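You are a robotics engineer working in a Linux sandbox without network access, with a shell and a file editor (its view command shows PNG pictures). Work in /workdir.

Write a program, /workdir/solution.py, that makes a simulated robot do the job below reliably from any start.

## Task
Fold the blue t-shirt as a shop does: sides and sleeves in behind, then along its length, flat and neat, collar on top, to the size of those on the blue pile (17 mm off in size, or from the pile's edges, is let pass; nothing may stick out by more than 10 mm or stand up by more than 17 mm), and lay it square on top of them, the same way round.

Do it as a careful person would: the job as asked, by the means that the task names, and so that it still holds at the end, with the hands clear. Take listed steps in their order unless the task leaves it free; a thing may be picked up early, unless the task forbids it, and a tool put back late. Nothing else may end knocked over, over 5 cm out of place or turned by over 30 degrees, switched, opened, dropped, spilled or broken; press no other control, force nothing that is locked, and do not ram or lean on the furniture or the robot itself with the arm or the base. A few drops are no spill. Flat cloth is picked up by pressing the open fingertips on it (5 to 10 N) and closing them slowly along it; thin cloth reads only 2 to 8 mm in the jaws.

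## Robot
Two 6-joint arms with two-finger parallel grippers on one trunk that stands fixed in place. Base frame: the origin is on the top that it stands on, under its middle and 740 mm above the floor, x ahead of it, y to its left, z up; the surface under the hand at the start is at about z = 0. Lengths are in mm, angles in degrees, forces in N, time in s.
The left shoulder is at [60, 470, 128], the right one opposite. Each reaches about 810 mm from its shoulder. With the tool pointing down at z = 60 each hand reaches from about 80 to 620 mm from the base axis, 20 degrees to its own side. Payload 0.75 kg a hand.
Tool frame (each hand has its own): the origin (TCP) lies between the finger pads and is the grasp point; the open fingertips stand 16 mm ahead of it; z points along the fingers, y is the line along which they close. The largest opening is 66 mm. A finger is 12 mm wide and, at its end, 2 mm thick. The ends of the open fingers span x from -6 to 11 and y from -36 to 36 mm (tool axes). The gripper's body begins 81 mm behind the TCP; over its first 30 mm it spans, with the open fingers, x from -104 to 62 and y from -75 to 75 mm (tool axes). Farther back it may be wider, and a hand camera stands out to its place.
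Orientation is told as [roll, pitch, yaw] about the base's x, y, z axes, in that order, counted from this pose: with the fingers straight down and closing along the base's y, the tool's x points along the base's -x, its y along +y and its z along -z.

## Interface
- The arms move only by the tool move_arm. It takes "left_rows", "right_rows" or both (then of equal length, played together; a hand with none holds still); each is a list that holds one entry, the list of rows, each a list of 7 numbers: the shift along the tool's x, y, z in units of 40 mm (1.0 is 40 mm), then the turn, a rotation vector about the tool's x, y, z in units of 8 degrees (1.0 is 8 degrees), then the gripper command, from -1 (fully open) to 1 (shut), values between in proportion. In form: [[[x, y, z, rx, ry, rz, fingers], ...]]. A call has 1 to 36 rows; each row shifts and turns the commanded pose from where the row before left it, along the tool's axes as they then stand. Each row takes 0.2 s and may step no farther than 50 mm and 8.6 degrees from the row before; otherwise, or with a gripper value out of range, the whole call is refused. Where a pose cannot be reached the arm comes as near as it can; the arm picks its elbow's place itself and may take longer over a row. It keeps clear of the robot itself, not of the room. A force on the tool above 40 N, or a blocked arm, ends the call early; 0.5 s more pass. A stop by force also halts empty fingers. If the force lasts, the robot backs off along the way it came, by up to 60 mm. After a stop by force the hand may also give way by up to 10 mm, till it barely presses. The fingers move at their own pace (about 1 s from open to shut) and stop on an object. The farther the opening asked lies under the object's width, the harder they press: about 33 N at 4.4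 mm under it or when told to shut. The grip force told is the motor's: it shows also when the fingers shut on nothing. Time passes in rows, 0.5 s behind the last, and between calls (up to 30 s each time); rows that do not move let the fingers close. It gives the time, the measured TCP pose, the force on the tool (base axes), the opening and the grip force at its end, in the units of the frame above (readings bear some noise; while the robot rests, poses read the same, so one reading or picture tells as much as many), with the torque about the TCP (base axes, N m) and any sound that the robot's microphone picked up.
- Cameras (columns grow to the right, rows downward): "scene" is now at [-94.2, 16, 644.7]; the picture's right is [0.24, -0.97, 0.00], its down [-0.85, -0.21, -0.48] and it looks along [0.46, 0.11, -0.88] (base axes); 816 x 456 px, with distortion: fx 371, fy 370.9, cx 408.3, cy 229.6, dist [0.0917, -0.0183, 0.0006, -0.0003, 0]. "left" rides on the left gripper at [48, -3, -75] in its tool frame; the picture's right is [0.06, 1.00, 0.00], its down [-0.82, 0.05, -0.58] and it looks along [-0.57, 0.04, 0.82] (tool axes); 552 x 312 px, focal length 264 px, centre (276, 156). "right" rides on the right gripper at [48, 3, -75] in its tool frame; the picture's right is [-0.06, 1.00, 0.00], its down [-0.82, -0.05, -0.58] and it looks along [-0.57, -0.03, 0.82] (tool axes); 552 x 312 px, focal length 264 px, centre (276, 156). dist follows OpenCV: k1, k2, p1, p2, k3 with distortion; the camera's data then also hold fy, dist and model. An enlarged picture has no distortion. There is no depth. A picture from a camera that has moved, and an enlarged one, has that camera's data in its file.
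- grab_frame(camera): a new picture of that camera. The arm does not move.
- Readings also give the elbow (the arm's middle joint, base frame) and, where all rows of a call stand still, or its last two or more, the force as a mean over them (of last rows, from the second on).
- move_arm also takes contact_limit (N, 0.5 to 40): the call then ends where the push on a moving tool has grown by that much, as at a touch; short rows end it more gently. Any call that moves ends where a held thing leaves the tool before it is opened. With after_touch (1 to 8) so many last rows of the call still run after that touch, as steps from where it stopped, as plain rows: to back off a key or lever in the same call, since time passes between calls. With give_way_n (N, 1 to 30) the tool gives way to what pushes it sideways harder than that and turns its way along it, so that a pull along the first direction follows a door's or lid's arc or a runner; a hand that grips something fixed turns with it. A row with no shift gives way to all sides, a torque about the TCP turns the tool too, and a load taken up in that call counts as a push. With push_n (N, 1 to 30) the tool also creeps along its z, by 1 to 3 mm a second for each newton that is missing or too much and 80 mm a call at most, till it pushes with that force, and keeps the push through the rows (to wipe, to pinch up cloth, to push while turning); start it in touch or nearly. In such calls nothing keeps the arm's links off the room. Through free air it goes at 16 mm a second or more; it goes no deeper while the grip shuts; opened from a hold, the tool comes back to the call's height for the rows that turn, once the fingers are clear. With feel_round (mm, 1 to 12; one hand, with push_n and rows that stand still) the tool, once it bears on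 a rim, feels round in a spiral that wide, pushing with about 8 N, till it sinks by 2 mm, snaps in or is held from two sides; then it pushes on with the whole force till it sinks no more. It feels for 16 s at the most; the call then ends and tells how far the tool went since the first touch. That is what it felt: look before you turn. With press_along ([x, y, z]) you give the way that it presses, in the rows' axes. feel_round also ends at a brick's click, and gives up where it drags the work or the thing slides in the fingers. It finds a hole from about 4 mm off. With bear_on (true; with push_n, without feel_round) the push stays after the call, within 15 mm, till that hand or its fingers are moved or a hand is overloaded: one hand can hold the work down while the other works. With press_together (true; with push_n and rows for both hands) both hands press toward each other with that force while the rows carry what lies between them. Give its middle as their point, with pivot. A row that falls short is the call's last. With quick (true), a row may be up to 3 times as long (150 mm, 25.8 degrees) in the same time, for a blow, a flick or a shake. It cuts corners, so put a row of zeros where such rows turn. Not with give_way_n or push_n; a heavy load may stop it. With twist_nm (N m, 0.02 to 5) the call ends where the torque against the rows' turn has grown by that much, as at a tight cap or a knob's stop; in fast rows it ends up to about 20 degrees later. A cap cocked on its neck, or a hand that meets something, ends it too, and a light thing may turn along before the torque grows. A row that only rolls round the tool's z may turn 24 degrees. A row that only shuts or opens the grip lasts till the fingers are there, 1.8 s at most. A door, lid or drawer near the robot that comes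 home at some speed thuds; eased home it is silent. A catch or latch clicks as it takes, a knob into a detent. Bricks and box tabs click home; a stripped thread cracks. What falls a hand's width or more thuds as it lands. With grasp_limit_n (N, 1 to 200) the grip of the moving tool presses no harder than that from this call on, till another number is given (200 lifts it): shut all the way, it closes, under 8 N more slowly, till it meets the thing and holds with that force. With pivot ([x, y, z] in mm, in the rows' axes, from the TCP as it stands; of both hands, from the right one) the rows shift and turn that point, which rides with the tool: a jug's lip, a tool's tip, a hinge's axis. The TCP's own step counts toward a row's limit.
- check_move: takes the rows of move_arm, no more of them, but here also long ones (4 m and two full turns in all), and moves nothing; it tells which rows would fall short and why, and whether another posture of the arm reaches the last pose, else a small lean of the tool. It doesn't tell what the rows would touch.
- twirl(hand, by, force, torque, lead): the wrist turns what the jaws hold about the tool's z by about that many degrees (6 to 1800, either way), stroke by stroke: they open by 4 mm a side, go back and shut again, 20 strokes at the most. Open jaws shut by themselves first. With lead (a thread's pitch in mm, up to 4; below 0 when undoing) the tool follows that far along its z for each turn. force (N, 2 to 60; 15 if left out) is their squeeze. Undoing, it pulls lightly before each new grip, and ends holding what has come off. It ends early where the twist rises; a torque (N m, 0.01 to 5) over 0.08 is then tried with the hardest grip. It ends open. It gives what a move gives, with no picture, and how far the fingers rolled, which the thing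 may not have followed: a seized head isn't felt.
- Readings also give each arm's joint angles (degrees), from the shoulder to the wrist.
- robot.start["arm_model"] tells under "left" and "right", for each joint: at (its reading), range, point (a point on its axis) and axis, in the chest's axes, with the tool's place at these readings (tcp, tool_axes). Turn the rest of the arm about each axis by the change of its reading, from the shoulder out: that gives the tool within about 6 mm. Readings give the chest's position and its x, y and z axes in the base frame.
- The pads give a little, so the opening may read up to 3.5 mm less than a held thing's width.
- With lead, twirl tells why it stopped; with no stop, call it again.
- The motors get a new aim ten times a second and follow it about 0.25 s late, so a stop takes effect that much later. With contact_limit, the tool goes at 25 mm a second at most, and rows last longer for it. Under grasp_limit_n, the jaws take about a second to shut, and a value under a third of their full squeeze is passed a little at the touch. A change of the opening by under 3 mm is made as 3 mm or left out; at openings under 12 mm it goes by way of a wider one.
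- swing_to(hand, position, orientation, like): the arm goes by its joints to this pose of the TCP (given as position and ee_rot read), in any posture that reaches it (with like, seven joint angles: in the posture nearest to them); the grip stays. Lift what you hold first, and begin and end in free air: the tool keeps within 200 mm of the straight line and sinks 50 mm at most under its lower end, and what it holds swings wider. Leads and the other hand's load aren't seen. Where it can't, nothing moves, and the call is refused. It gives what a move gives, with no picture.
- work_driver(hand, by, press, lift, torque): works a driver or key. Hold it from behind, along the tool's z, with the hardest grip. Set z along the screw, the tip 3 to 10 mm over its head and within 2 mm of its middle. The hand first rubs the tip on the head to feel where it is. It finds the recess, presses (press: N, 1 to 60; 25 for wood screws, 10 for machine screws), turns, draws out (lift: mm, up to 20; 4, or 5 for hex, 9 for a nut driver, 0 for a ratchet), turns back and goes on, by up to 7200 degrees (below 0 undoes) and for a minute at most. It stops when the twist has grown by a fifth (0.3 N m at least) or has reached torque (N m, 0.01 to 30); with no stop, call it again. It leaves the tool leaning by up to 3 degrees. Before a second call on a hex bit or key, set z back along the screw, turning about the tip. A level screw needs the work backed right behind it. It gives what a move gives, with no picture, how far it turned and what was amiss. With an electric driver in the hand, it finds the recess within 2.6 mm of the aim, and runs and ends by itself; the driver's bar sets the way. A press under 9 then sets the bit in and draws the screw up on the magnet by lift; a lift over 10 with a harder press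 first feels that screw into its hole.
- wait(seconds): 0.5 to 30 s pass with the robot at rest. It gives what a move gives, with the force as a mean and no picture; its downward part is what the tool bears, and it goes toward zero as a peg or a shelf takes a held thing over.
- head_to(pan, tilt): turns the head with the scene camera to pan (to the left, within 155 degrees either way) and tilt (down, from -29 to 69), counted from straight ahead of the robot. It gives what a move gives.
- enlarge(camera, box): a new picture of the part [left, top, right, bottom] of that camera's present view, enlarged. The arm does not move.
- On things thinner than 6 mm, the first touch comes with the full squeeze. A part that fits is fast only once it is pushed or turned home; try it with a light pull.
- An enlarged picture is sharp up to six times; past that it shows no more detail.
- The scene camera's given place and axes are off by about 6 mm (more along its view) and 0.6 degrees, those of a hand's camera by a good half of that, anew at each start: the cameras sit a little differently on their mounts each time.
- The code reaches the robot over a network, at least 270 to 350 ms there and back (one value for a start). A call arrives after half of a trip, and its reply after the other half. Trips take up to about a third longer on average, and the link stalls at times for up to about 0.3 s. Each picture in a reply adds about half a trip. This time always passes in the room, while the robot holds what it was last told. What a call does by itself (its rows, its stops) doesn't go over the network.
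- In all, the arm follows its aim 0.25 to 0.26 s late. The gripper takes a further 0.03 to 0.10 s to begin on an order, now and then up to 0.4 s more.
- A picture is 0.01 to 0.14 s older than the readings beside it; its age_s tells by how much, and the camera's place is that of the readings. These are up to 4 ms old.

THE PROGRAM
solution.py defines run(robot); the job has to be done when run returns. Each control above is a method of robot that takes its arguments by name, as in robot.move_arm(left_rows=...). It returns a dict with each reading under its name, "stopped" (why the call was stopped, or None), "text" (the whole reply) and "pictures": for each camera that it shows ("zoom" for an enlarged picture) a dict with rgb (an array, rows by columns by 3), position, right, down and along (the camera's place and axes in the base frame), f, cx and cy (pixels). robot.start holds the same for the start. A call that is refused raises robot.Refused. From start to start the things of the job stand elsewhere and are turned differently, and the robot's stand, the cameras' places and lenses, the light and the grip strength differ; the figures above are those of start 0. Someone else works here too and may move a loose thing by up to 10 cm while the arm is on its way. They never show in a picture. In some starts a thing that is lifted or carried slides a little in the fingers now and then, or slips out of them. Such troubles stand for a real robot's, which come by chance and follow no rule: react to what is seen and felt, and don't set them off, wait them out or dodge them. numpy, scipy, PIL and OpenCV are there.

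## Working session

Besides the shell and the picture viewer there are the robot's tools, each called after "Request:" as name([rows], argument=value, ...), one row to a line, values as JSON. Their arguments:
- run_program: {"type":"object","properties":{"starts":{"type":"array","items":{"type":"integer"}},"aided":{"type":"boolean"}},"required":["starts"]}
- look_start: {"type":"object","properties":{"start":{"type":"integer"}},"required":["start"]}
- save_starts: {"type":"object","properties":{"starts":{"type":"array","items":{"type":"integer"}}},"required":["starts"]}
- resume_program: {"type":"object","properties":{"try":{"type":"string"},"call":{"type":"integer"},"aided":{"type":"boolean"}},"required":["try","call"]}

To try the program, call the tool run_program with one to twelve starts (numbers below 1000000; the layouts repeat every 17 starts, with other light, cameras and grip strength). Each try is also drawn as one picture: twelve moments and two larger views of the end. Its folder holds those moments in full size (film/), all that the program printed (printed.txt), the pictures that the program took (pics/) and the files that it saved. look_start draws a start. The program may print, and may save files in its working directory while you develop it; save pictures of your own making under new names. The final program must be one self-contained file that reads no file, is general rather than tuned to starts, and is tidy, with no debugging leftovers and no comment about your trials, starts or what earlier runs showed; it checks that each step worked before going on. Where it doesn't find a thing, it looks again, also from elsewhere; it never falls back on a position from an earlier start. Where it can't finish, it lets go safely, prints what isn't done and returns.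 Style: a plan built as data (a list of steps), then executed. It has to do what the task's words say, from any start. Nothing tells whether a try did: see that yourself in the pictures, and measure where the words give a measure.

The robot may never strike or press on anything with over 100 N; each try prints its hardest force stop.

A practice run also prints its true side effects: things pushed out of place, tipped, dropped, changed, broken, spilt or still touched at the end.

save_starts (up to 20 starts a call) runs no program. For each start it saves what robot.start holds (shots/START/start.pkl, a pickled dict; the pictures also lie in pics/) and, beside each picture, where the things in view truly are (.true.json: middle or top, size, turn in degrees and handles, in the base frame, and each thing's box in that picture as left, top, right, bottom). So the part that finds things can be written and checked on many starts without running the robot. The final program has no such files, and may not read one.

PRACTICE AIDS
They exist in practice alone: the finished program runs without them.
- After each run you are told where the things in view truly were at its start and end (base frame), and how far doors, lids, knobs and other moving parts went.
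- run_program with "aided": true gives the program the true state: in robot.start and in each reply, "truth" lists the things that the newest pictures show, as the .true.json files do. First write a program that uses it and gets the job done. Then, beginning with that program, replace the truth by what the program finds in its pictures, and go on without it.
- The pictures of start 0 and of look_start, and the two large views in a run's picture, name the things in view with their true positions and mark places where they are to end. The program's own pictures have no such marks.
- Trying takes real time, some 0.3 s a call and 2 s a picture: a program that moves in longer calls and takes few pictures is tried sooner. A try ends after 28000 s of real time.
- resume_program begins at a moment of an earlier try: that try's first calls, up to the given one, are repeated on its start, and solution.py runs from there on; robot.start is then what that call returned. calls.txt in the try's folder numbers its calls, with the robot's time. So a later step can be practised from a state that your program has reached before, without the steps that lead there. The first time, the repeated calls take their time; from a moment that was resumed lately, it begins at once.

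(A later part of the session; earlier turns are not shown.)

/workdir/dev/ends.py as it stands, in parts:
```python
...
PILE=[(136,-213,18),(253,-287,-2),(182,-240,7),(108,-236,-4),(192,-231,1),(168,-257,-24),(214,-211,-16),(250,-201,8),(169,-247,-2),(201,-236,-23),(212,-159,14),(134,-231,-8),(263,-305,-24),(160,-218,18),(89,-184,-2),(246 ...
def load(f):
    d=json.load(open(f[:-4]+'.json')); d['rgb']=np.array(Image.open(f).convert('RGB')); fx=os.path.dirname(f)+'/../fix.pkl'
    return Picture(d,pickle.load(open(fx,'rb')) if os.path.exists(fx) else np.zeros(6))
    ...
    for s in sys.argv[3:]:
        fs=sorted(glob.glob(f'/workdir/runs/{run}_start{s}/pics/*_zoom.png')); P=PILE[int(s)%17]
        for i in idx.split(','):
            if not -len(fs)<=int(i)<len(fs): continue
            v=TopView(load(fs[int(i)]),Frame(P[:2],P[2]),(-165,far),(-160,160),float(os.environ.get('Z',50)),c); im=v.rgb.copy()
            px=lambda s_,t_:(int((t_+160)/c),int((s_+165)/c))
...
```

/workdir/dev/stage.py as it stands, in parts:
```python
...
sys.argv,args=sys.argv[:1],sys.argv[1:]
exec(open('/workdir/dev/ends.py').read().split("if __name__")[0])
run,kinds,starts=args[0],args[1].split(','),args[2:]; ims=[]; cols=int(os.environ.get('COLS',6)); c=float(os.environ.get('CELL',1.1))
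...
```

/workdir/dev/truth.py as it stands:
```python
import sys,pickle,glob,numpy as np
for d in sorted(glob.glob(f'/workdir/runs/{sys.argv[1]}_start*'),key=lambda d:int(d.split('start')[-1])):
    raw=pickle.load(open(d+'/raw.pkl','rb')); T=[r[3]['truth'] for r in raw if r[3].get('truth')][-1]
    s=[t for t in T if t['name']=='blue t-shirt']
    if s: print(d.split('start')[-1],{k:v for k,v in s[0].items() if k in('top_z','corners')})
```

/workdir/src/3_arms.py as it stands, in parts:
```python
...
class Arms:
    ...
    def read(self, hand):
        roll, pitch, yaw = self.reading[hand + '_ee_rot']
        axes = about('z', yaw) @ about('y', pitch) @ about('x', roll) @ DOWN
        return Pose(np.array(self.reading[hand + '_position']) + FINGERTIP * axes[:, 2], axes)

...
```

Request:
run_program(starts=[4,2,10,6,7,8,9,0,3,1,11,13], aided=true)

```text
start 4: the program ran to its end; ended at 151 s after 85 calls; force stops 0; side effects: none; picture: runs/012_start4/film.png
truly, at the start (base frame, mm): blue t-shirt middle [276.0, 220.0, 2.0], its own corners (two of the hem, then the upper outer ends) [[2.0, 301.0, 2.0], [112.0, -14.0, 2.0], [467.0, 20.0, 3.0], [301.0, 496.0, 3.0]], the middle of its top edge [467.0, 287.0, 2.0], 100% lying open; folded blue t-shirt middle [192.0, -231.0, 31.0], turned -89.0 degrees; folded blue t-shirt middle [203.0, -239.0, 10.0], turned -92.0 degrees
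truly, at the end (base frame, mm): blue t-shirt middle [184.0, -239.0, 56.0], its own corners (two of the hem, then the upper outer ends) [[251.0, -205.0, 46.0], [271.0, -293.0, 47.0], [254.0, -207.0, 60.0], [226.0, -271.0, 58.0]], the middle of its top edge [296.0, -225.0, 43.0], 28% lying open; folded blue t-shirt middle [192.0, -231.0, 31.0], turned -89.0 degrees; folded blue t-shirt middle [203.0, -239.0, 10.0], turned -92.0 degrees
4 -4 12 52 60 2 20 0
w l2.9/28 r3.8/25 edge 174 169 strip: o=[120.3, 84.2] yaw=0.3 L=438 w0=184 w1=168 out=3 skew=-10
w l6.1/26 r5.1/29 short 0 start 128 aside 0

start 2: the program ran to its end; ended at 156 s after 91 calls; force stops 0; side effects: none; picture: runs/012_start2/film.png
truly, at the start (base frame, mm): blue t-shirt middle [279.0, 216.0, 2.0], its own corners (two of the hem, then the upper outer ends) [[16.0, 328.0, 2.0], [90.0, 3.0, 2.0], [446.0, -5.0, 3.0], [335.0, 488.0, 3.0]], the middle of its top edge [477.0, 261.0, 2.0], 100% lying open; folded blue t-shirt middle [182.0, -240.0, 31.0], turned -83.0 degrees; folded blue t-shirt middle [196.0, -242.0, 10.0], turned -86.0 degrees
truly, at the end (base frame, mm): blue t-shirt middle [186.0, -246.0, 55.0], its own corners (two of the hem, then the upper outer ends) [[281.0, -187.0, 48.0], [293.0, -291.0, 53.0], [226.0, -197.0, 64.0], [249.0, -270.0, 47.0]], the middle of its top edge [295.0, -236.0, 45.0], 27% lying open; folded blue t-shirt middle [182.0, -240.0, 31.0], turned -83.0 degrees; folded blue t-shirt middle [196.0, -242.0, 10.0], turned -86.0 degrees
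4 -4 12 52 60 2 20 0
w l3.3/21 r3.6/21 edge 170 161 strip: o=[124.0, 82.5] yaw=-0.5 L=441 w0=177 w1=165 out=2 skew=-15
w l5.3/22 r6.6/22 short 14 start 128 aside 0

start 10: the program ran to its end; ended at 154 s after 86 calls; force stops 0; side effects: none; picture: runs/012_start10/film.png
truly, at the start (base frame, mm): blue t-shirt middle [284.0, 219.0, 2.0], its own corners (two of the hem, then the upper outer ends) [[12.0, 307.0, 2.0], [114.0, -10.0, 2.0], [470.0, 14.0, 3.0], [316.0, 494.0, 3.0]], the middle of its top edge [477.0, 281.0, 2.0], 100% lying open; folded blue t-shirt middle [212.0, -159.0, 31.0], turned -76.0 degrees; folded blue t-shirt middle [226.0, -158.0, 10.0], turned -79.0 degrees
truly, at the end (base frame, mm): blue t-shirt middle [204.0, -171.0, 58.0], its own corners (two of the hem, then the upper outer ends) [[274.0, -135.0, 66.0], [287.0, -214.0, 46.0], [263.0, -120.0, 76.0], [257.0, -167.0, 49.0]], the middle of its top edge [296.0, -141.0, 51.0], 25% lying open; folded blue t-shirt middle [212.0, -159.0, 31.0], turned -76.0 degrees; folded blue t-shirt middle [226.0, -158.0, 10.0], turned -79.0 degrees
10 -4 12 52 60 5 20 0
w l3.4/29 r3.1/31 edge 165 167 strip: o=[124.7, 78.0] yaw=0.3 L=442 w0=175 w1=178 out=2 skew=-10
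w l5.9/27 r5.0/31 short 0 start 128 aside 0

start 6: the program ran to its end; ended at 160 s after 88 calls; force stops 0; side effects: none; picture: runs/012_start6/film.png
truly, at the start (base frame, mm): blue t-shirt middle [293.0, 178.0, 2.0], its own corners (two of the hem, then the upper outer ends) [[46.0, 321.0, 2.0], [79.0, -11.0, 2.0], [431.0, -62.0, 2.0], [383.0, 440.0, 3.0]], the middle of its top edge [495.0, 197.0, 2.0], 100% lying open; folded blue t-shirt middle [214.0, -211.0, 31.0], turned -106.0 degrees; folded blue t-shirt middle [221.0, -222.0, 10.0], turned -108.0 degrees
truly, at the end (base frame, mm): blue t-shirt middle [198.0, -206.0, 57.0], its own corners (two of the hem, then the upper outer ends) [[273.0, -205.0, 63.0], [280.0, -267.0, 51.0], [251.0, -172.0, 74.0], [247.0, -238.0, 55.0]], the middle of its top edge [294.0, -237.0, 44.0], 26% lying open; folded blue t-shirt middle [214.0, -211.0, 31.0], turned -106.0 degrees; folded blue t-shirt middle [221.0, -222.0, 10.0], turned -108.0 degrees
6 -4 12 52 60 8 20 0
w l3.0/32 r3.0/24 edge 160 166 strip: o=[124.6, 76.8] yaw=0.7 L=446 w0=167 w1=172 out=2 skew=5
w l6.2/25 r5.9/26 short 0 start 128 aside 0

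start 7: the program ran to its end; ended at 154 s after 87 calls; force stops 0; side effects: none; picture: runs/012_start7/film.png
truly, at the start (base frame, mm): blue t-shirt middle [289.0, 208.0, 2.0], its own corners (two of the hem, then the upper outer ends) [[24.0, 313.0, 2.0], [105.0, -10.0, 2.0], [462.0, -9.0, 3.0], [339.0, 480.0, 3.0]], the middle of its top edge [486.0, 257.0, 2.0], 100% lying open; folded blue t-shirt middle [250.0, -201.0, 31.0], turned -82.0 degrees; folded blue t-shirt middle [264.0, -202.0, 10.0], turned -85.0 degrees
truly, at the end (base frame, mm): blue t-shirt middle [236.0, -216.0, 57.0], its own corners (two of the hem, then the upper outer ends) [[309.0, -200.0, 45.0], [343.0, -268.0, 43.0], [277.0, -162.0, 77.0], [299.0, -242.0, 54.0]], the middle of its top edge [338.0, -201.0, 43.0], 26% lying open; folded blue t-shirt middle [250.0, -201.0, 31.0], turned -82.0 degrees; folded blue t-shirt middle [264.0, -202.0, 10.0], turned -85.0 degrees
7 -4 12 52 48 4 20 0
w l3.5/21 r3.2/21 edge 166 162 strip: o=[127.6, 80.1] yaw=-0.2 L=447 w0=175 w1=168 out=2 skew=-4
w l5.8/21 r6.7/21 short 0 start 128 aside 0

start 8: the program ran to its end; ended at 158 s after 94 calls; force stops 0; side effects: none; picture: runs/012_start8/film.png
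truly, at the start (base frame, mm): blue t-shirt middle [306.0, 121.0, 2.0], its own corners (two of the hem, then the upper outer ends) [[73.0, 286.0, 2.0], [76.0, -47.0, 2.0], [423.0, -130.0, 3.0], [419.0, 374.0, 3.0]], the middle of its top edge [509.0, 123.0, 2.0], 100% lying open; folded blue t-shirt middle [169.0, -247.0, 31.0], turned -92.0 degrees; folded blue t-shirt middle [180.0, -257.0, 10.0], turned -94.0 degrees
truly, at the end (base frame, mm): blue t-shirt middle [164.0, -258.0, 56.0], its own corners (two of the hem, then the upper outer ends) [[258.0, -237.0, 49.0], [266.0, -320.0, 54.0], [208.0, -211.0, 71.0], [224.0, -268.0, 48.0]], the middle of its top edge [271.0, -268.0, 43.0], 26% lying open; folded blue t-shirt middle [169.0, -247.0, 31.0], turned -92.0 degrees; folded blue t-shirt middle [180.0, -257.0, 10.0], turned -94.0 degrees
8 -4 12 64 48 7 20 0
w l3.9/7 r4.4/7 edge 162 179 strip: o=[126.2, 77.4] yaw=1.8 L=447 w0=169 w1=181 out=3 skew=5
w l7.5/22 r7.3/18 short 22 start 128 aside 0

start 9: the program ran to its end; ended at 157 s after 89 calls; force stops 0; side effects: none; picture: runs/012_start9/film.png
truly, at the start (base frame, mm): blue t-shirt middle [286.0, 111.0, 2.0], its own corners (two of the hem, then the upper outer ends) [[18.0, 209.0, 2.0], [107.0, -112.0, 2.0], [464.0, -102.0, 3.0], [329.0, 384.0, 3.0]], the middle of its top edge [481.0, 165.0, 2.0], 100% lying open; folded blue t-shirt middle [201.0, -236.0, 31.0], turned -113.0 degrees; folded blue t-shirt middle [206.0, -242.0, 10.0], turned -115.0 degrees
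truly, at the end (base frame, mm): blue t-shirt middle [196.0, -243.0, 57.0], its own corners (two of the hem, then the upper outer ends) [[277.0, -238.0, 46.0], [249.0, -357.0, 49.0], [252.0, -253.0, 69.0], [301.0, -227.0, 46.0]], the middle of its top edge [282.0, -296.0, 45.0], 30% lying open; folded blue t-shirt middle [201.0, -235.0, 31.0], turned -112.0 degrees; folded blue t-shirt middle [206.0, -242.0, 10.0], turned -115.0 degrees
9 -4 12 44 60 5 20 0
w l4.8/4 r5.0/4 edge 178 180 strip: o=[126.2, 87.7] yaw=0.3 L=443 w0=183 w1=180 out=2 skew=8
w l7.5/6 r7.5/12 short 0 start 128 aside 0

start 0: the program ran to its end; ended at 150 s after 85 calls; force stops 0; side effects: none; picture: runs/012_start0/film.png
truly, at the start (base frame, mm): blue t-shirt middle [290.0, 169.0, 2.0], its own corners (two of the hem, then the upper outer ends) [[40.0, 306.0, 2.0], [80.0, -24.0, 2.0], [434.0, -68.0, 3.0], [374.0, 433.0, 3.0]], the middle of its top edge [491.0, 193.0, 2.0], 100% lying open; folded blue t-shirt middle [136.0, -213.0, 31.0], turned -72.0 degrees; folded blue t-shirt middle [150.0, -214.0, 10.0], turned -74.0 degrees
truly, at the end (base frame, mm): blue t-shirt middle [192.0, 84.0, 15.0], its own corners (two of the hem, then the upper outer ends) [[226.0, 121.0, 1.0], [262.0, 54.0, 2.0], [262.0, 116.0, 16.0], [243.0, 65.0, 18.0]], the middle of its top edge [306.0, 76.0, 2.0], 28% lying open; folded blue t-shirt middle [136.0, -213.0, 31.0], turned -72.0 degrees; folded blue t-shirt middle [150.0, -214.0, 10.0], turned -74.0 degrees
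0 -4 12 52 28 4 20 35
w l3.6/21 r3.6/21 edge 170 161 strip: o=[129.0, 86.0] yaw=-1.3 L=443 w0=169 w1=172 out=2 skew=-12
w l5.7/20 r6.6/20

start 3: the program ran to its end; ended at 149 s after 84 calls; force stops 0; side effects: none; picture: runs/012_start3/film.png
truly, at the start (base frame, mm): blue t-shirt middle [299.0, 110.0, 2.0], its own corners (two of the hem, then the upper outer ends) [[81.0, 295.0, 2.0], [55.0, -37.0, 2.0], [394.0, -150.0, 3.0], [433.0, 353.0, 3.0]], the middle of its top edge [501.0, 95.0, 2.0], 100% lying open; folded blue t-shirt middle [108.0, -236.0, 31.0], turned -94.0 degrees; folded blue t-shirt middle [117.0, -249.0, 10.0], turned -97.0 degrees
truly, at the end (base frame, mm): blue t-shirt middle [175.0, 82.0, 16.0], its own corners (two of the hem, then the upper outer ends) [[187.0, 104.0, 1.0], [180.0, 79.0, 1.0], [221.0, 139.0, 23.0], [226.0, 21.0, 1.0]], the middle of its top edge [293.0, 75.0, 2.0], 27% lying open; folded blue t-shirt middle [108.0, -236.0, 31.0], turned -94.0 degrees; folded blue t-shirt middle [117.0, -249.0, 10.0], turned -97.0 degrees
3 -4 12 52 28 4 20 70
w l3.3/32 r3.0/32 edge 164 163 strip: o=[124.9, 78.1] yaw=0.5 L=444 w0=175 w1=165 out=1 skew=2
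w l5.9/28 r5.5/27

start 1: the program ran to its end; ended at 144 s after 82 calls; force stops 0; side effects: none; picture: runs/012_start1/film.png
truly, at the start (base frame, mm): blue t-shirt middle [291.0, 87.0, 2.0], its own corners (two of the hem, then the upper outer ends) [[37.0, 216.0, 2.0], [87.0, -113.0, 2.0], [443.0, -145.0, 3.0], [366.0, 354.0, 3.0]], the middle of its top edge [492.0, 118.0, 2.0], 100% lying open; folded blue t-shirt middle [253.0, -287.0, 31.0], turned -92.0 degrees; folded blue t-shirt middle [263.0, -297.0, 10.0], turned -94.0 degrees
truly, at the end (base frame, mm): blue t-shirt middle [180.0, 83.0, 16.0], its own corners (two of the hem, then the upper outer ends) [[205.0, 112.0, 1.0], [201.0, 59.0, 1.0], [243.0, 130.0, 23.0], [225.0, 29.0, 21.0]], the middle of its top edge [288.0, 85.0, 2.0], 25% lying open; folded blue t-shirt middle [253.0, -287.0, 31.0], turned -92.0 degrees; folded blue t-shirt middle [263.0, -297.0, 10.0], turned -94.0 degrees
1 -4 12 52 60 4 20 35
w l2.9/31 r3.4/31 edge 175 159 strip: o=[124.8, 88.9] yaw=-1.2 L=445 w0=176 w1=159 out=5 skew=-10
w l6.0/24 r6.0/26

start 11: the program ran to its end; ended at 147 s after 83 calls; force stops 0; side effects: none; picture: runs/012_start11/film.png
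truly, at the start (base frame, mm): blue t-shirt middle [288.0, 166.0, 2.0], its own corners (two of the hem, then the upper outer ends) [[18.0, 258.0, 2.0], [115.0, -61.0, 2.0], [471.0, -42.0, 3.0], [324.0, 441.0, 3.0]], the middle of its top edge [482.0, 225.0, 2.0], 100% lying open; folded blue t-shirt middle [134.0, -231.0, 31.0], turned -98.0 degrees; folded blue t-shirt middle [143.0, -246.0, 10.0], turned -101.0 degrees
truly, at the end (base frame, mm): blue t-shirt middle [184.0, 87.0, 14.0], its own corners (two of the hem, then the upper outer ends) [[263.0, 122.0, 3.0], [258.0, 58.0, 3.0], [236.0, 143.0, 21.0], [233.0, 74.0, 6.0]], the middle of its top edge [304.0, 82.0, 2.0], 26% lying open; folded blue t-shirt middle [134.0, -231.0, 31.0], turned -98.0 degrees; folded blue t-shirt middle [143.0, -246.0, 10.0], turned -101.0 degrees
11 -4 12 52 45 4 20 35
w l3.6/20 r4.0/21 edge 169 157 strip: o=[124.5, 82.5] yaw=-1.1 L=439 w0=176 w1=166 out=1 skew=-16
w l5.6/19 r6.9/19

start 13: the program ran to its end; ended at 143 s after 82 calls; force stops 0; side effects: none; picture: runs/012_start13/film.png
truly, at the start (base frame, mm): blue t-shirt middle [262.0, 162.0, 2.0], its own corners (two of the hem, then the upper outer ends) [[-14.0, 234.0, 2.0], [106.0, -77.0, 2.0], [460.0, -32.0, 3.0], [277.0, 439.0, 3.0]], the middle of its top edge [451.0, 236.0, 2.0], 100% lying open; folded blue t-shirt middle [160.0, -218.0, 31.0], turned -72.0 degrees; folded blue t-shirt middle [173.0, -218.0, 10.0], turned -75.0 degrees
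truly, at the end (base frame, mm): blue t-shirt middle [176.0, 79.0, 16.0], its own corners (two of the hem, then the upper outer ends) [[192.0, 103.0, 2.0], [191.0, 81.0, 1.0], [224.0, 136.0, 29.0], [218.0, 18.0, 11.0]], the middle of its top edge [288.0, 67.0, 2.0], 26% lying open; folded blue t-shirt middle [160.0, -218.0, 31.0], turned -72.0 degrees; folded blue t-shirt middle [173.0, -218.0, 10.0], turned -75.0 degrees
13 -4 12 52 55 4 20 70
w l3.8/20 r3.0/21 edge 165 161 strip: o=[129.3, 80.6] yaw=-0.6 L=441 w0=171 w1=170 out=2 skew=0
w l5.7/20 r6.8/24
```

```bash
cd /workdir && python - <<'E'
s=open('dev/ends.py').read()
s=s.replace("P=PILE[int(s)%17]","P=PILE[int(s.rstrip('t'))%17]; Z=float(os.environ.get('Z',50))\n        if s.endswith('t'): P=(190,83,0); Z=13; fs=sorted(glob.glob(f'/workdir/runs/{run}_start{s[:-1]}/pics/*_zoom.png'))").replace("float(os.environ.get('Z',50)),c)","Z,c)").replace("(-160,160)","(-140,140)").replace("t_+160","t_+140").replace("(-165,far)","(-140,far)").replace("s_+165","s_+140")
open('dev/ends.py','w').write(s)
E
python dev/truth.py 012 | sed 's/.corners.*top_z.//' | tr '\n' ' '; COLS=4 CELL=0.8 FAR=150 Z=55 python dev/ends.py 012 -1 4 2 10 6 7 8 9 0t 3t 1t 11t 13t
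```

```text
0 {: 37.0} 1 {: 37.0} 2 {: 83.0} 3 {: 39.0} 4 {: 77.0} 6 {: 83.0} 7 {: 86.0} 8 {: 81.0} 9 {: 79.0} 10 {: 90.0} 11 {: 40.0} 13 {: 42.0} 
```

View /tmp/t.png

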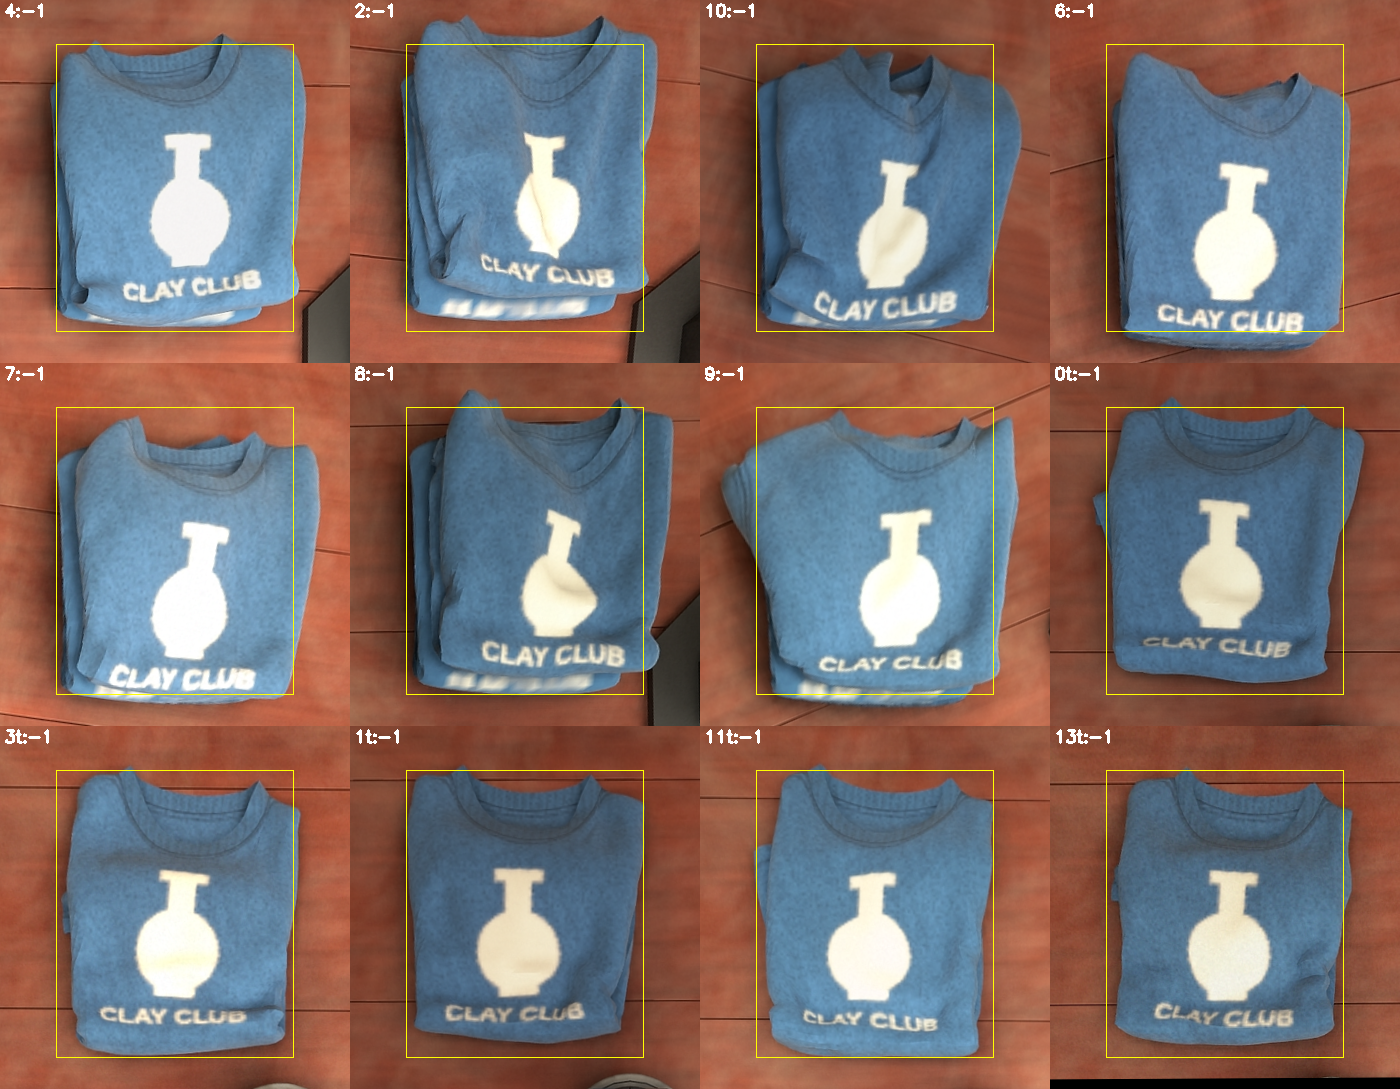

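```bash
cd /workdir && cat > dev/own.py <<'E'
"""own.py run starts: hem corners and sleeve tips relative to the neck (along, across, z) at each enlarge"""
import sys,pickle,numpy as np
for s in sys.argv[2:]:
    raw=pickle.load(open(f'/workdir/runs/{sys.argv[1]}_start{s}/raw.pkl','rb')); last=''; on=False
    for name,tag,kw,r in raw:
        if name=='move_arm' and tag not in('arrive','park','up'): last=tag
        on|=last=='lay2'
        t=[t for t in r.get('truth',[]) if t['name']=='blue t-shirt']
        if on and name in('enlarge',) and t and last!='lay2':
            t=t[0]; n=np.array(t['neck']); print(s,last,'neck',n.astype(int),' '.join(str((np.array(c)-n*[1,1,0]).astype(int)) for c in t['own_corners']),'top',t['top_z'])
E
python dev/own.py 012 4 10 0 3 1 11 13
```

```text
4 open neck [539  82   2] [-425   17    2] [-413  -52    2] [-82  58   5] [-86 -63   1] top 26.0
4 lift neck [337  90  73] [-32  22  90] [-23 -40  88] [-11  25 125] [-23 -36 128] top 298.0
4 lay neck [ 301 -228   43] [-47  21  46] [-30 -64  48] [-44  18  60] [-76 -43  57] top 81.0
4 open neck [ 296 -225   43] [-45  20  46] [-25 -68  47] [-42  18  60] [-70 -46  58] top 77.0
10 open neck [547  78   2] [-427   14    2] [-413  -19    3] [-76  59   6] [-91 -62   1] top 23.0
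10 lift neck [334  65  80] [-28  22  78] [-10 -26  81] [ 11  31 116] [-37  -3 128] top 295.0
10 lay neck [ 305 -141   53] [-27   2  66] [-11 -72  46] [-35  17  78] [-44 -25  49] top 90.0
10 open neck [ 296 -141   51] [-22   6  66] [ -9 -73  46] [-33  21  76] [-39 -26  49] top 90.0
0 open neck [563  77   2] [-428   21    2] [-425  -12    3] [-72  63   7] [-94 -77   1] top 26.0
0 lift neck [439  74   2] [-165   44    2] [-162  -14    1] [-64  42  20] [-119  -12   20] top 184.0
0 lay neck [304  76   2] [-79  46   1] [-42 -21   2] [-45  40  17] [-64 -12  18] top 35.0
0 open neck [306  76   2] [-80  45   1] [-44 -22   2] [-44  40  16] [-63 -11  18] top 37.0
3 open neck [553  93   2] [-424   -4    2] [-428  -39    2] [-89  51   5] [-87 -85   1] top 24.0
3 lift neck [467  81   2] [-239   23    2] [-244  -13    1] [-80  62  26] [-115  -60    1] top 151.0
3 lay neck [290  77   2] [-106   27    1] [-112    2    1] [-75  63  23] [-67 -55   1] top 37.0
3 open neck [293  75   2] [-106   29    1] [-113    4    1] [-72  64  23] [-67 -54   1] top 39.0
1 open neck [547  85   2] [-426   23    2] [-426  -25    1] [-80  67  10] [-92 -84   1] top 22.0
1 lift neck [424  85   2] [-175   32    2] [-183  -24    1] [-51  52  31] [-92 -58  30] top 184.0
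1 lay neck [283  84   2] [-81  28   1] [-83 -24   1] [-44  46  25] [-65 -54  23] top 40.0
1 open neck [288  85   2] [-83  27   1] [-87 -26   1] [-45  45  23] [-63 -56  21] top 37.0
11 open neck [562  85   2] [-430   18    2] [-422  -20    8] [-76  58   7] [-97 -80   1] top 25.0
11 lift neck [435  81   2] [-174   35    2] [-166  -15    2] [-48  60  44] [-133  -14   17] top 185.0
11 lay neck [299  83   2] [-41  40   3] [-44 -23   5] [-67  60  25] [-70  -8   7] top 36.0
11 open neck [304  82   2] [-41  40   3] [-46 -24   3] [-68  61  21] [-71  -8   6] top 40.0
13 open neck [554  76   2] [-423   10    2] [-428  -16    2] [-81  62   8] [-98 -74   1] top 24.0
13 lift neck [466  63   2] [-245   37    2] [-247    9    1] [-63  70  26] [-113  -50    1] top 149.0
13 lay neck [283  70   2] [-92  34   1] [-94  12   1] [-66  66  32] [-68 -51  13] top 44.0
13 open neck [288  67   2] [-96  36   2] [-97  14   1] [-64  69  29] [-70 -49  11] top 42.0
```

```bash
cd /workdir && ls && ls dev src && cat build.sh && wc -l src/* && cat src/1_geometry.py src/2_vision.py
```

```text
build.sh
dev
pics
runs
shots
solution.py
src
start0
dev:
cal.py
cal2.py
cal3.py
dry.py
ends.py
exp3.py
exp5.py
exp6.py
exp7.py
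lib0.py
lib1.py
lib2.py
own.py
pick.py
pinches.py
see.py
sheet.py
src_v6
stage.py
stuck.py
tilts.py
tops.py
truth.py
tv.py
tv2.py
vis.py
widths.py

src:
1_geometry.py
2_vision.py
3_arms.py
4_exp.py
4_probe.py
cat src/1_geometry.py src/2_vision.py src/3_arms.py src/4_${1:-exp}.py > solution.py
   92 src/1_geometry.py
  199 src/2_vision.py
  219 src/3_arms.py
  212 src/4_exp.py
  148 src/4_probe.py
  870 total
from collections import namedtuple

import cv2
import numpy as np
from scipy.spatial import cKDTree

UP = np.array([0.0, 0.0, 1.0])
LEVEL = np.array([1.0, 1.0, 0.0])


# ---------------------------------------------------------------- geometry

def rotation(degrees):
    return cv2.Rodrigues(np.radians(np.asarray(degrees, float)))[0]


def about(axis, degrees):
    return rotation(np.eye(3)['xyz'.index(axis)] * degrees)


def turn_between(a, b):
    """The rotation vector, in a's own axes, that takes axes a to axes b."""
    return np.degrees(cv2.Rodrigues(a.T @ b)[0].ravel())


def heading(angle):
    return np.array([np.cos(np.radians(angle)), np.sin(np.radians(angle)), 0.0])


def bearing(vector):
    return float(np.degrees(np.arctan2(vector[1], vector[0])))


def wrap(angle):
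    return (angle + 180) % 360 - 180


class Frame:
    """A place on the table: s runs toward the collar, t to its left."""

    def __init__(self, origin, yaw):
        self.origin = np.array([origin[0], origin[1], 0.0])
        self.yaw = float(wrap(yaw))
        self.along, self.across = heading(yaw), heading(yaw + 90)

    def at(self, s, t, z=0.0):
        return self.origin + s * self.along + t * self.across + z * UP

    def local(self, points):
        return (np.asarray(points)[..., :2] - self.origin[:2]) @ np.array([self.along[:2], self.across[:2]]).T

    def moved(self, s=0.0, t=0.0, turn=0.0):
        return Frame(self.at(s, t), self.yaw + turn)


BASE = Frame((0, 0), 0)


class Outline:
    """A closed polygon that tells how far points lie off it."""

    def __init__(self, corners):
        points, normals = [], []
        for a, b in zip(corners, np.roll(corners, -1, axis=0)):
            length = max(np.linalg.norm(b - a), 1e-6)
            count = int(length / 2) + 1
            points.append(a + (np.arange(count)[:, None] + 0.5) / count * (b - a))
            normals.append(np.tile([a[1] - b[1], b[0] - a[0]], (count, 1)) / length)
        self.points, self.normals = np.vstack(points), np.vstack(normals)
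        self.tree = cKDTree(self.points)

    def distance(self, points):
        return self.tree.query(points)[0]

    def fit(self, place, spread, noise=1.0, rounds=12, worth=40):
        """The numbers x, each about spread in size, for which the points place(x) lie on the outline.

        All the points together count as much as worth independent ones."""
        spread = np.asarray(spread, float)
        x = np.zeros(len(spread))
        for tolerance in np.geomspace(20, 2, rounds):
            points = place(x * spread)
            distance, nearest = self.tree.query(points)
            normal = self.normals[nearest]
            weight = 1 / noise / np.hypot(1, distance / noise / tolerance) ** 2
            miss = ((points - self.points[nearest]) * normal).sum(1) * weight
            slope = np.array([((place((x + 0.01 * e) * spread) - points) * normal).sum(1) * weight / 0.01
                              for e in np.eye(len(x))])
            share = min(1.0, worth / len(points))
            x -= np.linalg.solve(share * slope @ slope.T + np.eye(len(x)), share * slope @ miss + x)
        return x * spread


# ---------------------------------------------------------------- vision

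HALF_SHIRT = [(0, 167), (262, 167), (248, 204), (338, 258), (397, 165), (417, 120), (436, 68), (450, 54), (438, 30)]
SHIRT = np.array(HALF_SHIRT + [(434, 0)] + [(s, -t) for s, t in HALF_SHIRT[::-1]], float)


class Picture:
    """A picture with its camera; fix shifts and turns the camera, in its own axes."""

    def __init__(self, data, fix=np.zeros(6)):
        self.data, self.rgb = data, np.ascontiguousarray(data['rgb'])
        axes = np.array([data['right'], data['down'], data['along']], float).T
        self.position = np.asarray(data['position'], float) + axes @ fix[:3]
        self.axes = axes @ rotation(fix[3:])
        self.focal = np.array([data['f'], data.get('fy') or data['f']], float)
        self.centre = np.array([data['cx'], data['cy']], float)

    def project(self, points):
        ray = (points - self.position) @ self.axes
        flat = ray[..., :2] / np.maximum(ray[..., 2:], 1e-3)
        if self.data.get('dist') is not None:
            k1, k2 = self.data['dist'][:2]
            r2 = np.minimum((flat ** 2).sum(-1, keepdims=True), 4.0)
            flat = flat * (1 + r2 * (k1 + r2 * k2))
        return self.centre + self.focal * flat

    def rays(self, pixels):
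        """For a picture without distortion."""
        return np.c_[(pixels - self.centre) / self.focal, np.ones(len(pixels))] @ self.axes.T


def meet_plane(position, rays, z):
    return position[:2] + rays[:, :2] * (z - position[2]) / np.minimum(rays[:, 2:], -1e-3)


def grown(mask, pixels):
    size = 2 * max(1, int(round(pixels))) + 1
    return cv2.dilate(mask.astype(np.uint8), np.ones((size, size), np.uint8)) > 0


def smooth(rgb, blur):
    return cv2.GaussianBlur(rgb.astype(np.float32), (0, 0), blur)


def blueness(rgb):
    return (rgb[..., 2] - rgb[..., 0]) / (rgb[..., 2] + rgb[..., 0] + 20)


def colours(rgb, blur=0.8):
    """Masks of blue cloth, of the cream print on it and of the wooden top."""
    rgb = smooth(rgb, blur)
    red, green, tint = rgb[..., 0], rgb[..., 1], blueness(rgb)
    deep = ~grown(tint < 0.1, 1)
    cloth = (tint > -0.08) & grown(deep, 3)
    wood = (tint < -0.2) & (green < 0.75 * red)
    level = np.median(green[deep]) if deep.any() else 255
    return cloth, (red > 1.25 * level) & (green > 0.85 * red), wood


class TopView:
    """A picture redrawn as seen from straight above a level plane; rows run along s, columns along t."""

    def __init__(self, picture, frame, span_s, span_t, z, cell):
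        self.frame, self.cell = frame, cell
        self.s, self.t = np.arange(*span_s, cell), np.arange(*span_t, cell)
        pixels = picture.project(frame.at(self.s[:, None, None], self.t[None, :, None], z))
        self.rgb = cv2.remap(picture.rgb, pixels.astype(np.float32), None, cv2.INTER_LINEAR)
        self.cloth, self.print, self.wood = colours(self.rgb)

    def points(self, rows, cols):
        return self.frame.at(self.s[0] + self.cell * rows[:, None], self.t[0] + self.cell * cols[:, None])[:, :2]

    def patches(self, least=12000):
        """The pieces of blue cloth, largest first."""
        mask = self.cloth | (self.print & grown(self.cloth, 12 / self.cell))
        mask = ~grown(~grown(mask, 1), 1)
        contours = cv2.findContours(mask.astype(np.uint8), cv2.RETR_EXTERNAL, cv2.CHAIN_APPROX_NONE)[0]
        found = [Patch(self, c) for c in contours if cv2.contourArea(c) * self.cell ** 2 > least]
        return sorted(found, key=lambda patch: -patch.area)


class Patch:
    """A piece of blue cloth: its points, those of its print, and its edge (free where wood lies beside it)."""

    def __init__(self, view, contour):
        mask = cv2.drawContours(np.zeros(view.cloth.shape, np.uint8), [contour], -1, 1, -1) > 0
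        cols, rows = contour[:, 0].T
        self.area = mask.sum() * view.cell ** 2
        self.body = view.points(*np.nonzero(mask))
        self.print = view.points(*np.nonzero(mask & view.print))
        self.centre = self.body.mean(0)
        self.edge = view.points(rows, cols)
        self.free = grown(view.wood, 6 / view.cell)[rows, cols]
        cols, rows = cv2.approxPolyDP(contour, 1.0, True)[:, 0].T
        self.corners = view.points(rows, cols)


def fit_shape(points, shape, frame, rounds=12):
    """Moves frame till the points lie on shape; gives it and the mean miss."""
    middle = shape.points.mean(0)

    def moved(x):
        return frame.moved(*(middle + x[:2]), x[2]).moved(*-middle)

    found = moved(shape.fit(lambda x: moved(x).local(points), (60, 60, 20), rounds=rounds))
    return found, float(np.minimum(shape.distance(found.local(points)), 30).mean())


def fit_open_shirt(patch):
    shape, points = Outline(SHIRT), patch.edge[patch.free]
    tries = [fit_shape(points[::10], shape, Frame(patch.centre, yaw).moved(-227), 8) for yaw in range(0, 360, 30)]
    return fit_shape(points[::3], shape, min(tries, key=lambda fit: fit[1])[0])


def scene_fix(picture, patch, frame, z):
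    """The shift and turn of the scene camera that give the open shirt its true shape."""
    edge = patch.edge[patch.free][::3]
    rays = (np.c_[edge, np.full(len(edge), z)] - picture.position) @ picture.axes

    def place(fix):
        fixed = Picture(picture.data, fix)
        return frame.local(meet_plane(fixed.position, rays @ fixed.axes.T, z))

    return Outline(SHIRT).fit(place, (5, 5, 9, 0.6, 0.6, 0.6), noise=0.7)


def cloth_edge(rgb):
    """The places in a picture, finer than a pixel, where blue cloth meets the wooden top."""
    cloth, _, wood = colours(rgb, 1.0)
    level, near = blueness(smooth(rgb, 1.0)) + 0.03, (grown(wood, 3) & grown(cloth, 2))[:-1, :-1]
    found = []
    for step, beside in (((0, 1), level[1:, :-1]), ((1, 0), level[:-1, 1:])):
        rows, cols = np.nonzero(near & (level[:-1, :-1] * beside < 0))
        share = level[rows, cols] / (level[rows, cols] - beside[rows, cols])
        found.append(np.c_[cols, rows] + np.outer(share, step))
    return np.vstack(found)


class Panel:
    """A shirt with its sides folded in. Its frame lies at the middle of the end without the collar."""

    def __init__(self, patch, yaw):
        self.patch = patch
        frame = Frame(patch.centre, yaw)
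        for _ in range(3):
            s, left, right = self.sides(frame)
            slope, offset = line_through(s, (left + right) / 2)
            frame = frame.moved(0, offset, np.degrees(np.arctan(slope)))
        edge = frame.local(patch.edge)
        near = edge[(edge[:, 0] < 0) & (abs(edge[:, 1]) < 0.35 * np.median(left - right))]
        self.skew, start = line_through(near[:, 1], near[:, 0])
        self.frame = frame.moved(start)
        self.edge = self.frame.local(patch.edge)
        self.length = self.edge[:, 0].max()
        s, left, right = self.sides(self.frame)
        self.taper, self.base_width = line_through(s, left - right)
        self.width = self.width_at(self.length / 2)
        self.sticks_out = float((abs(self.edge[:, 1]) - self.width_at(self.edge[:, 0]) / 2).max())

    def sides(self, frame):
        edge = frame.local(self.patch.edge)
        stations = np.arange(edge[:, 0].min() + 25, edge[:, 0].max() - 40, 6.0)
        cuts = [edge[abs(edge[:, 0] - s) < 3, 1] for s in stations]
        return stations, np.array([cut.max() for cut in cuts]), np.array([cut.min() for cut in cuts])

    def width_at(self, s):
        return self.base_width + self.taper * s

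    def corner(self, side, back, inset):
        """The point that lies inset from a side (+1 is left) and back from the collar end."""
        beside = self.edge[abs(self.edge[:, 0] - (self.length - 25 - back)) < 20, 1]
        t = side * (np.median(side * beside[side * beside > 30]) - inset)
        return self.edge[abs(self.edge[:, 1] - t) < 2, 0].max() - back, t


def line_through(x, y):
    """Slope and offset of a line that ignores stray points."""
    weight = np.ones(len(x))
    for _ in range(6):
        slope, offset = np.polyfit(x, y, 1, w=weight)
        weight = 1 / np.hypot(1, (y - slope * x - offset) / 2)
    return float(slope), float(offset)


def collar_bearing(patch):
    """The way from the lettering to the top of the picture printed on a shirt."""
    spread = patch.print - patch.print.mean(0)
    yaws = np.arange(0, 180, 2)
    cells = set(map(tuple, np.round(spread / 4).astype(int)))
    mirrored = []
    for yaw in yaws:
        across = heading(yaw + 90)[:2]
        image = spread[::7] - 2 * np.outer(spread[::7] @ across, across)
        mirrored.append(sum(cell in cells for cell in map(tuple, np.round(image / 4).astype(int))))
    yaw = yaws[np.argmax(mirrored)]
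    s, t = Frame((0, 0), yaw).local(spread).T
    return float(yaw if s[abs(t) > 0.65 * abs(t).max()].mean() < 0 else yaw - 180)
```

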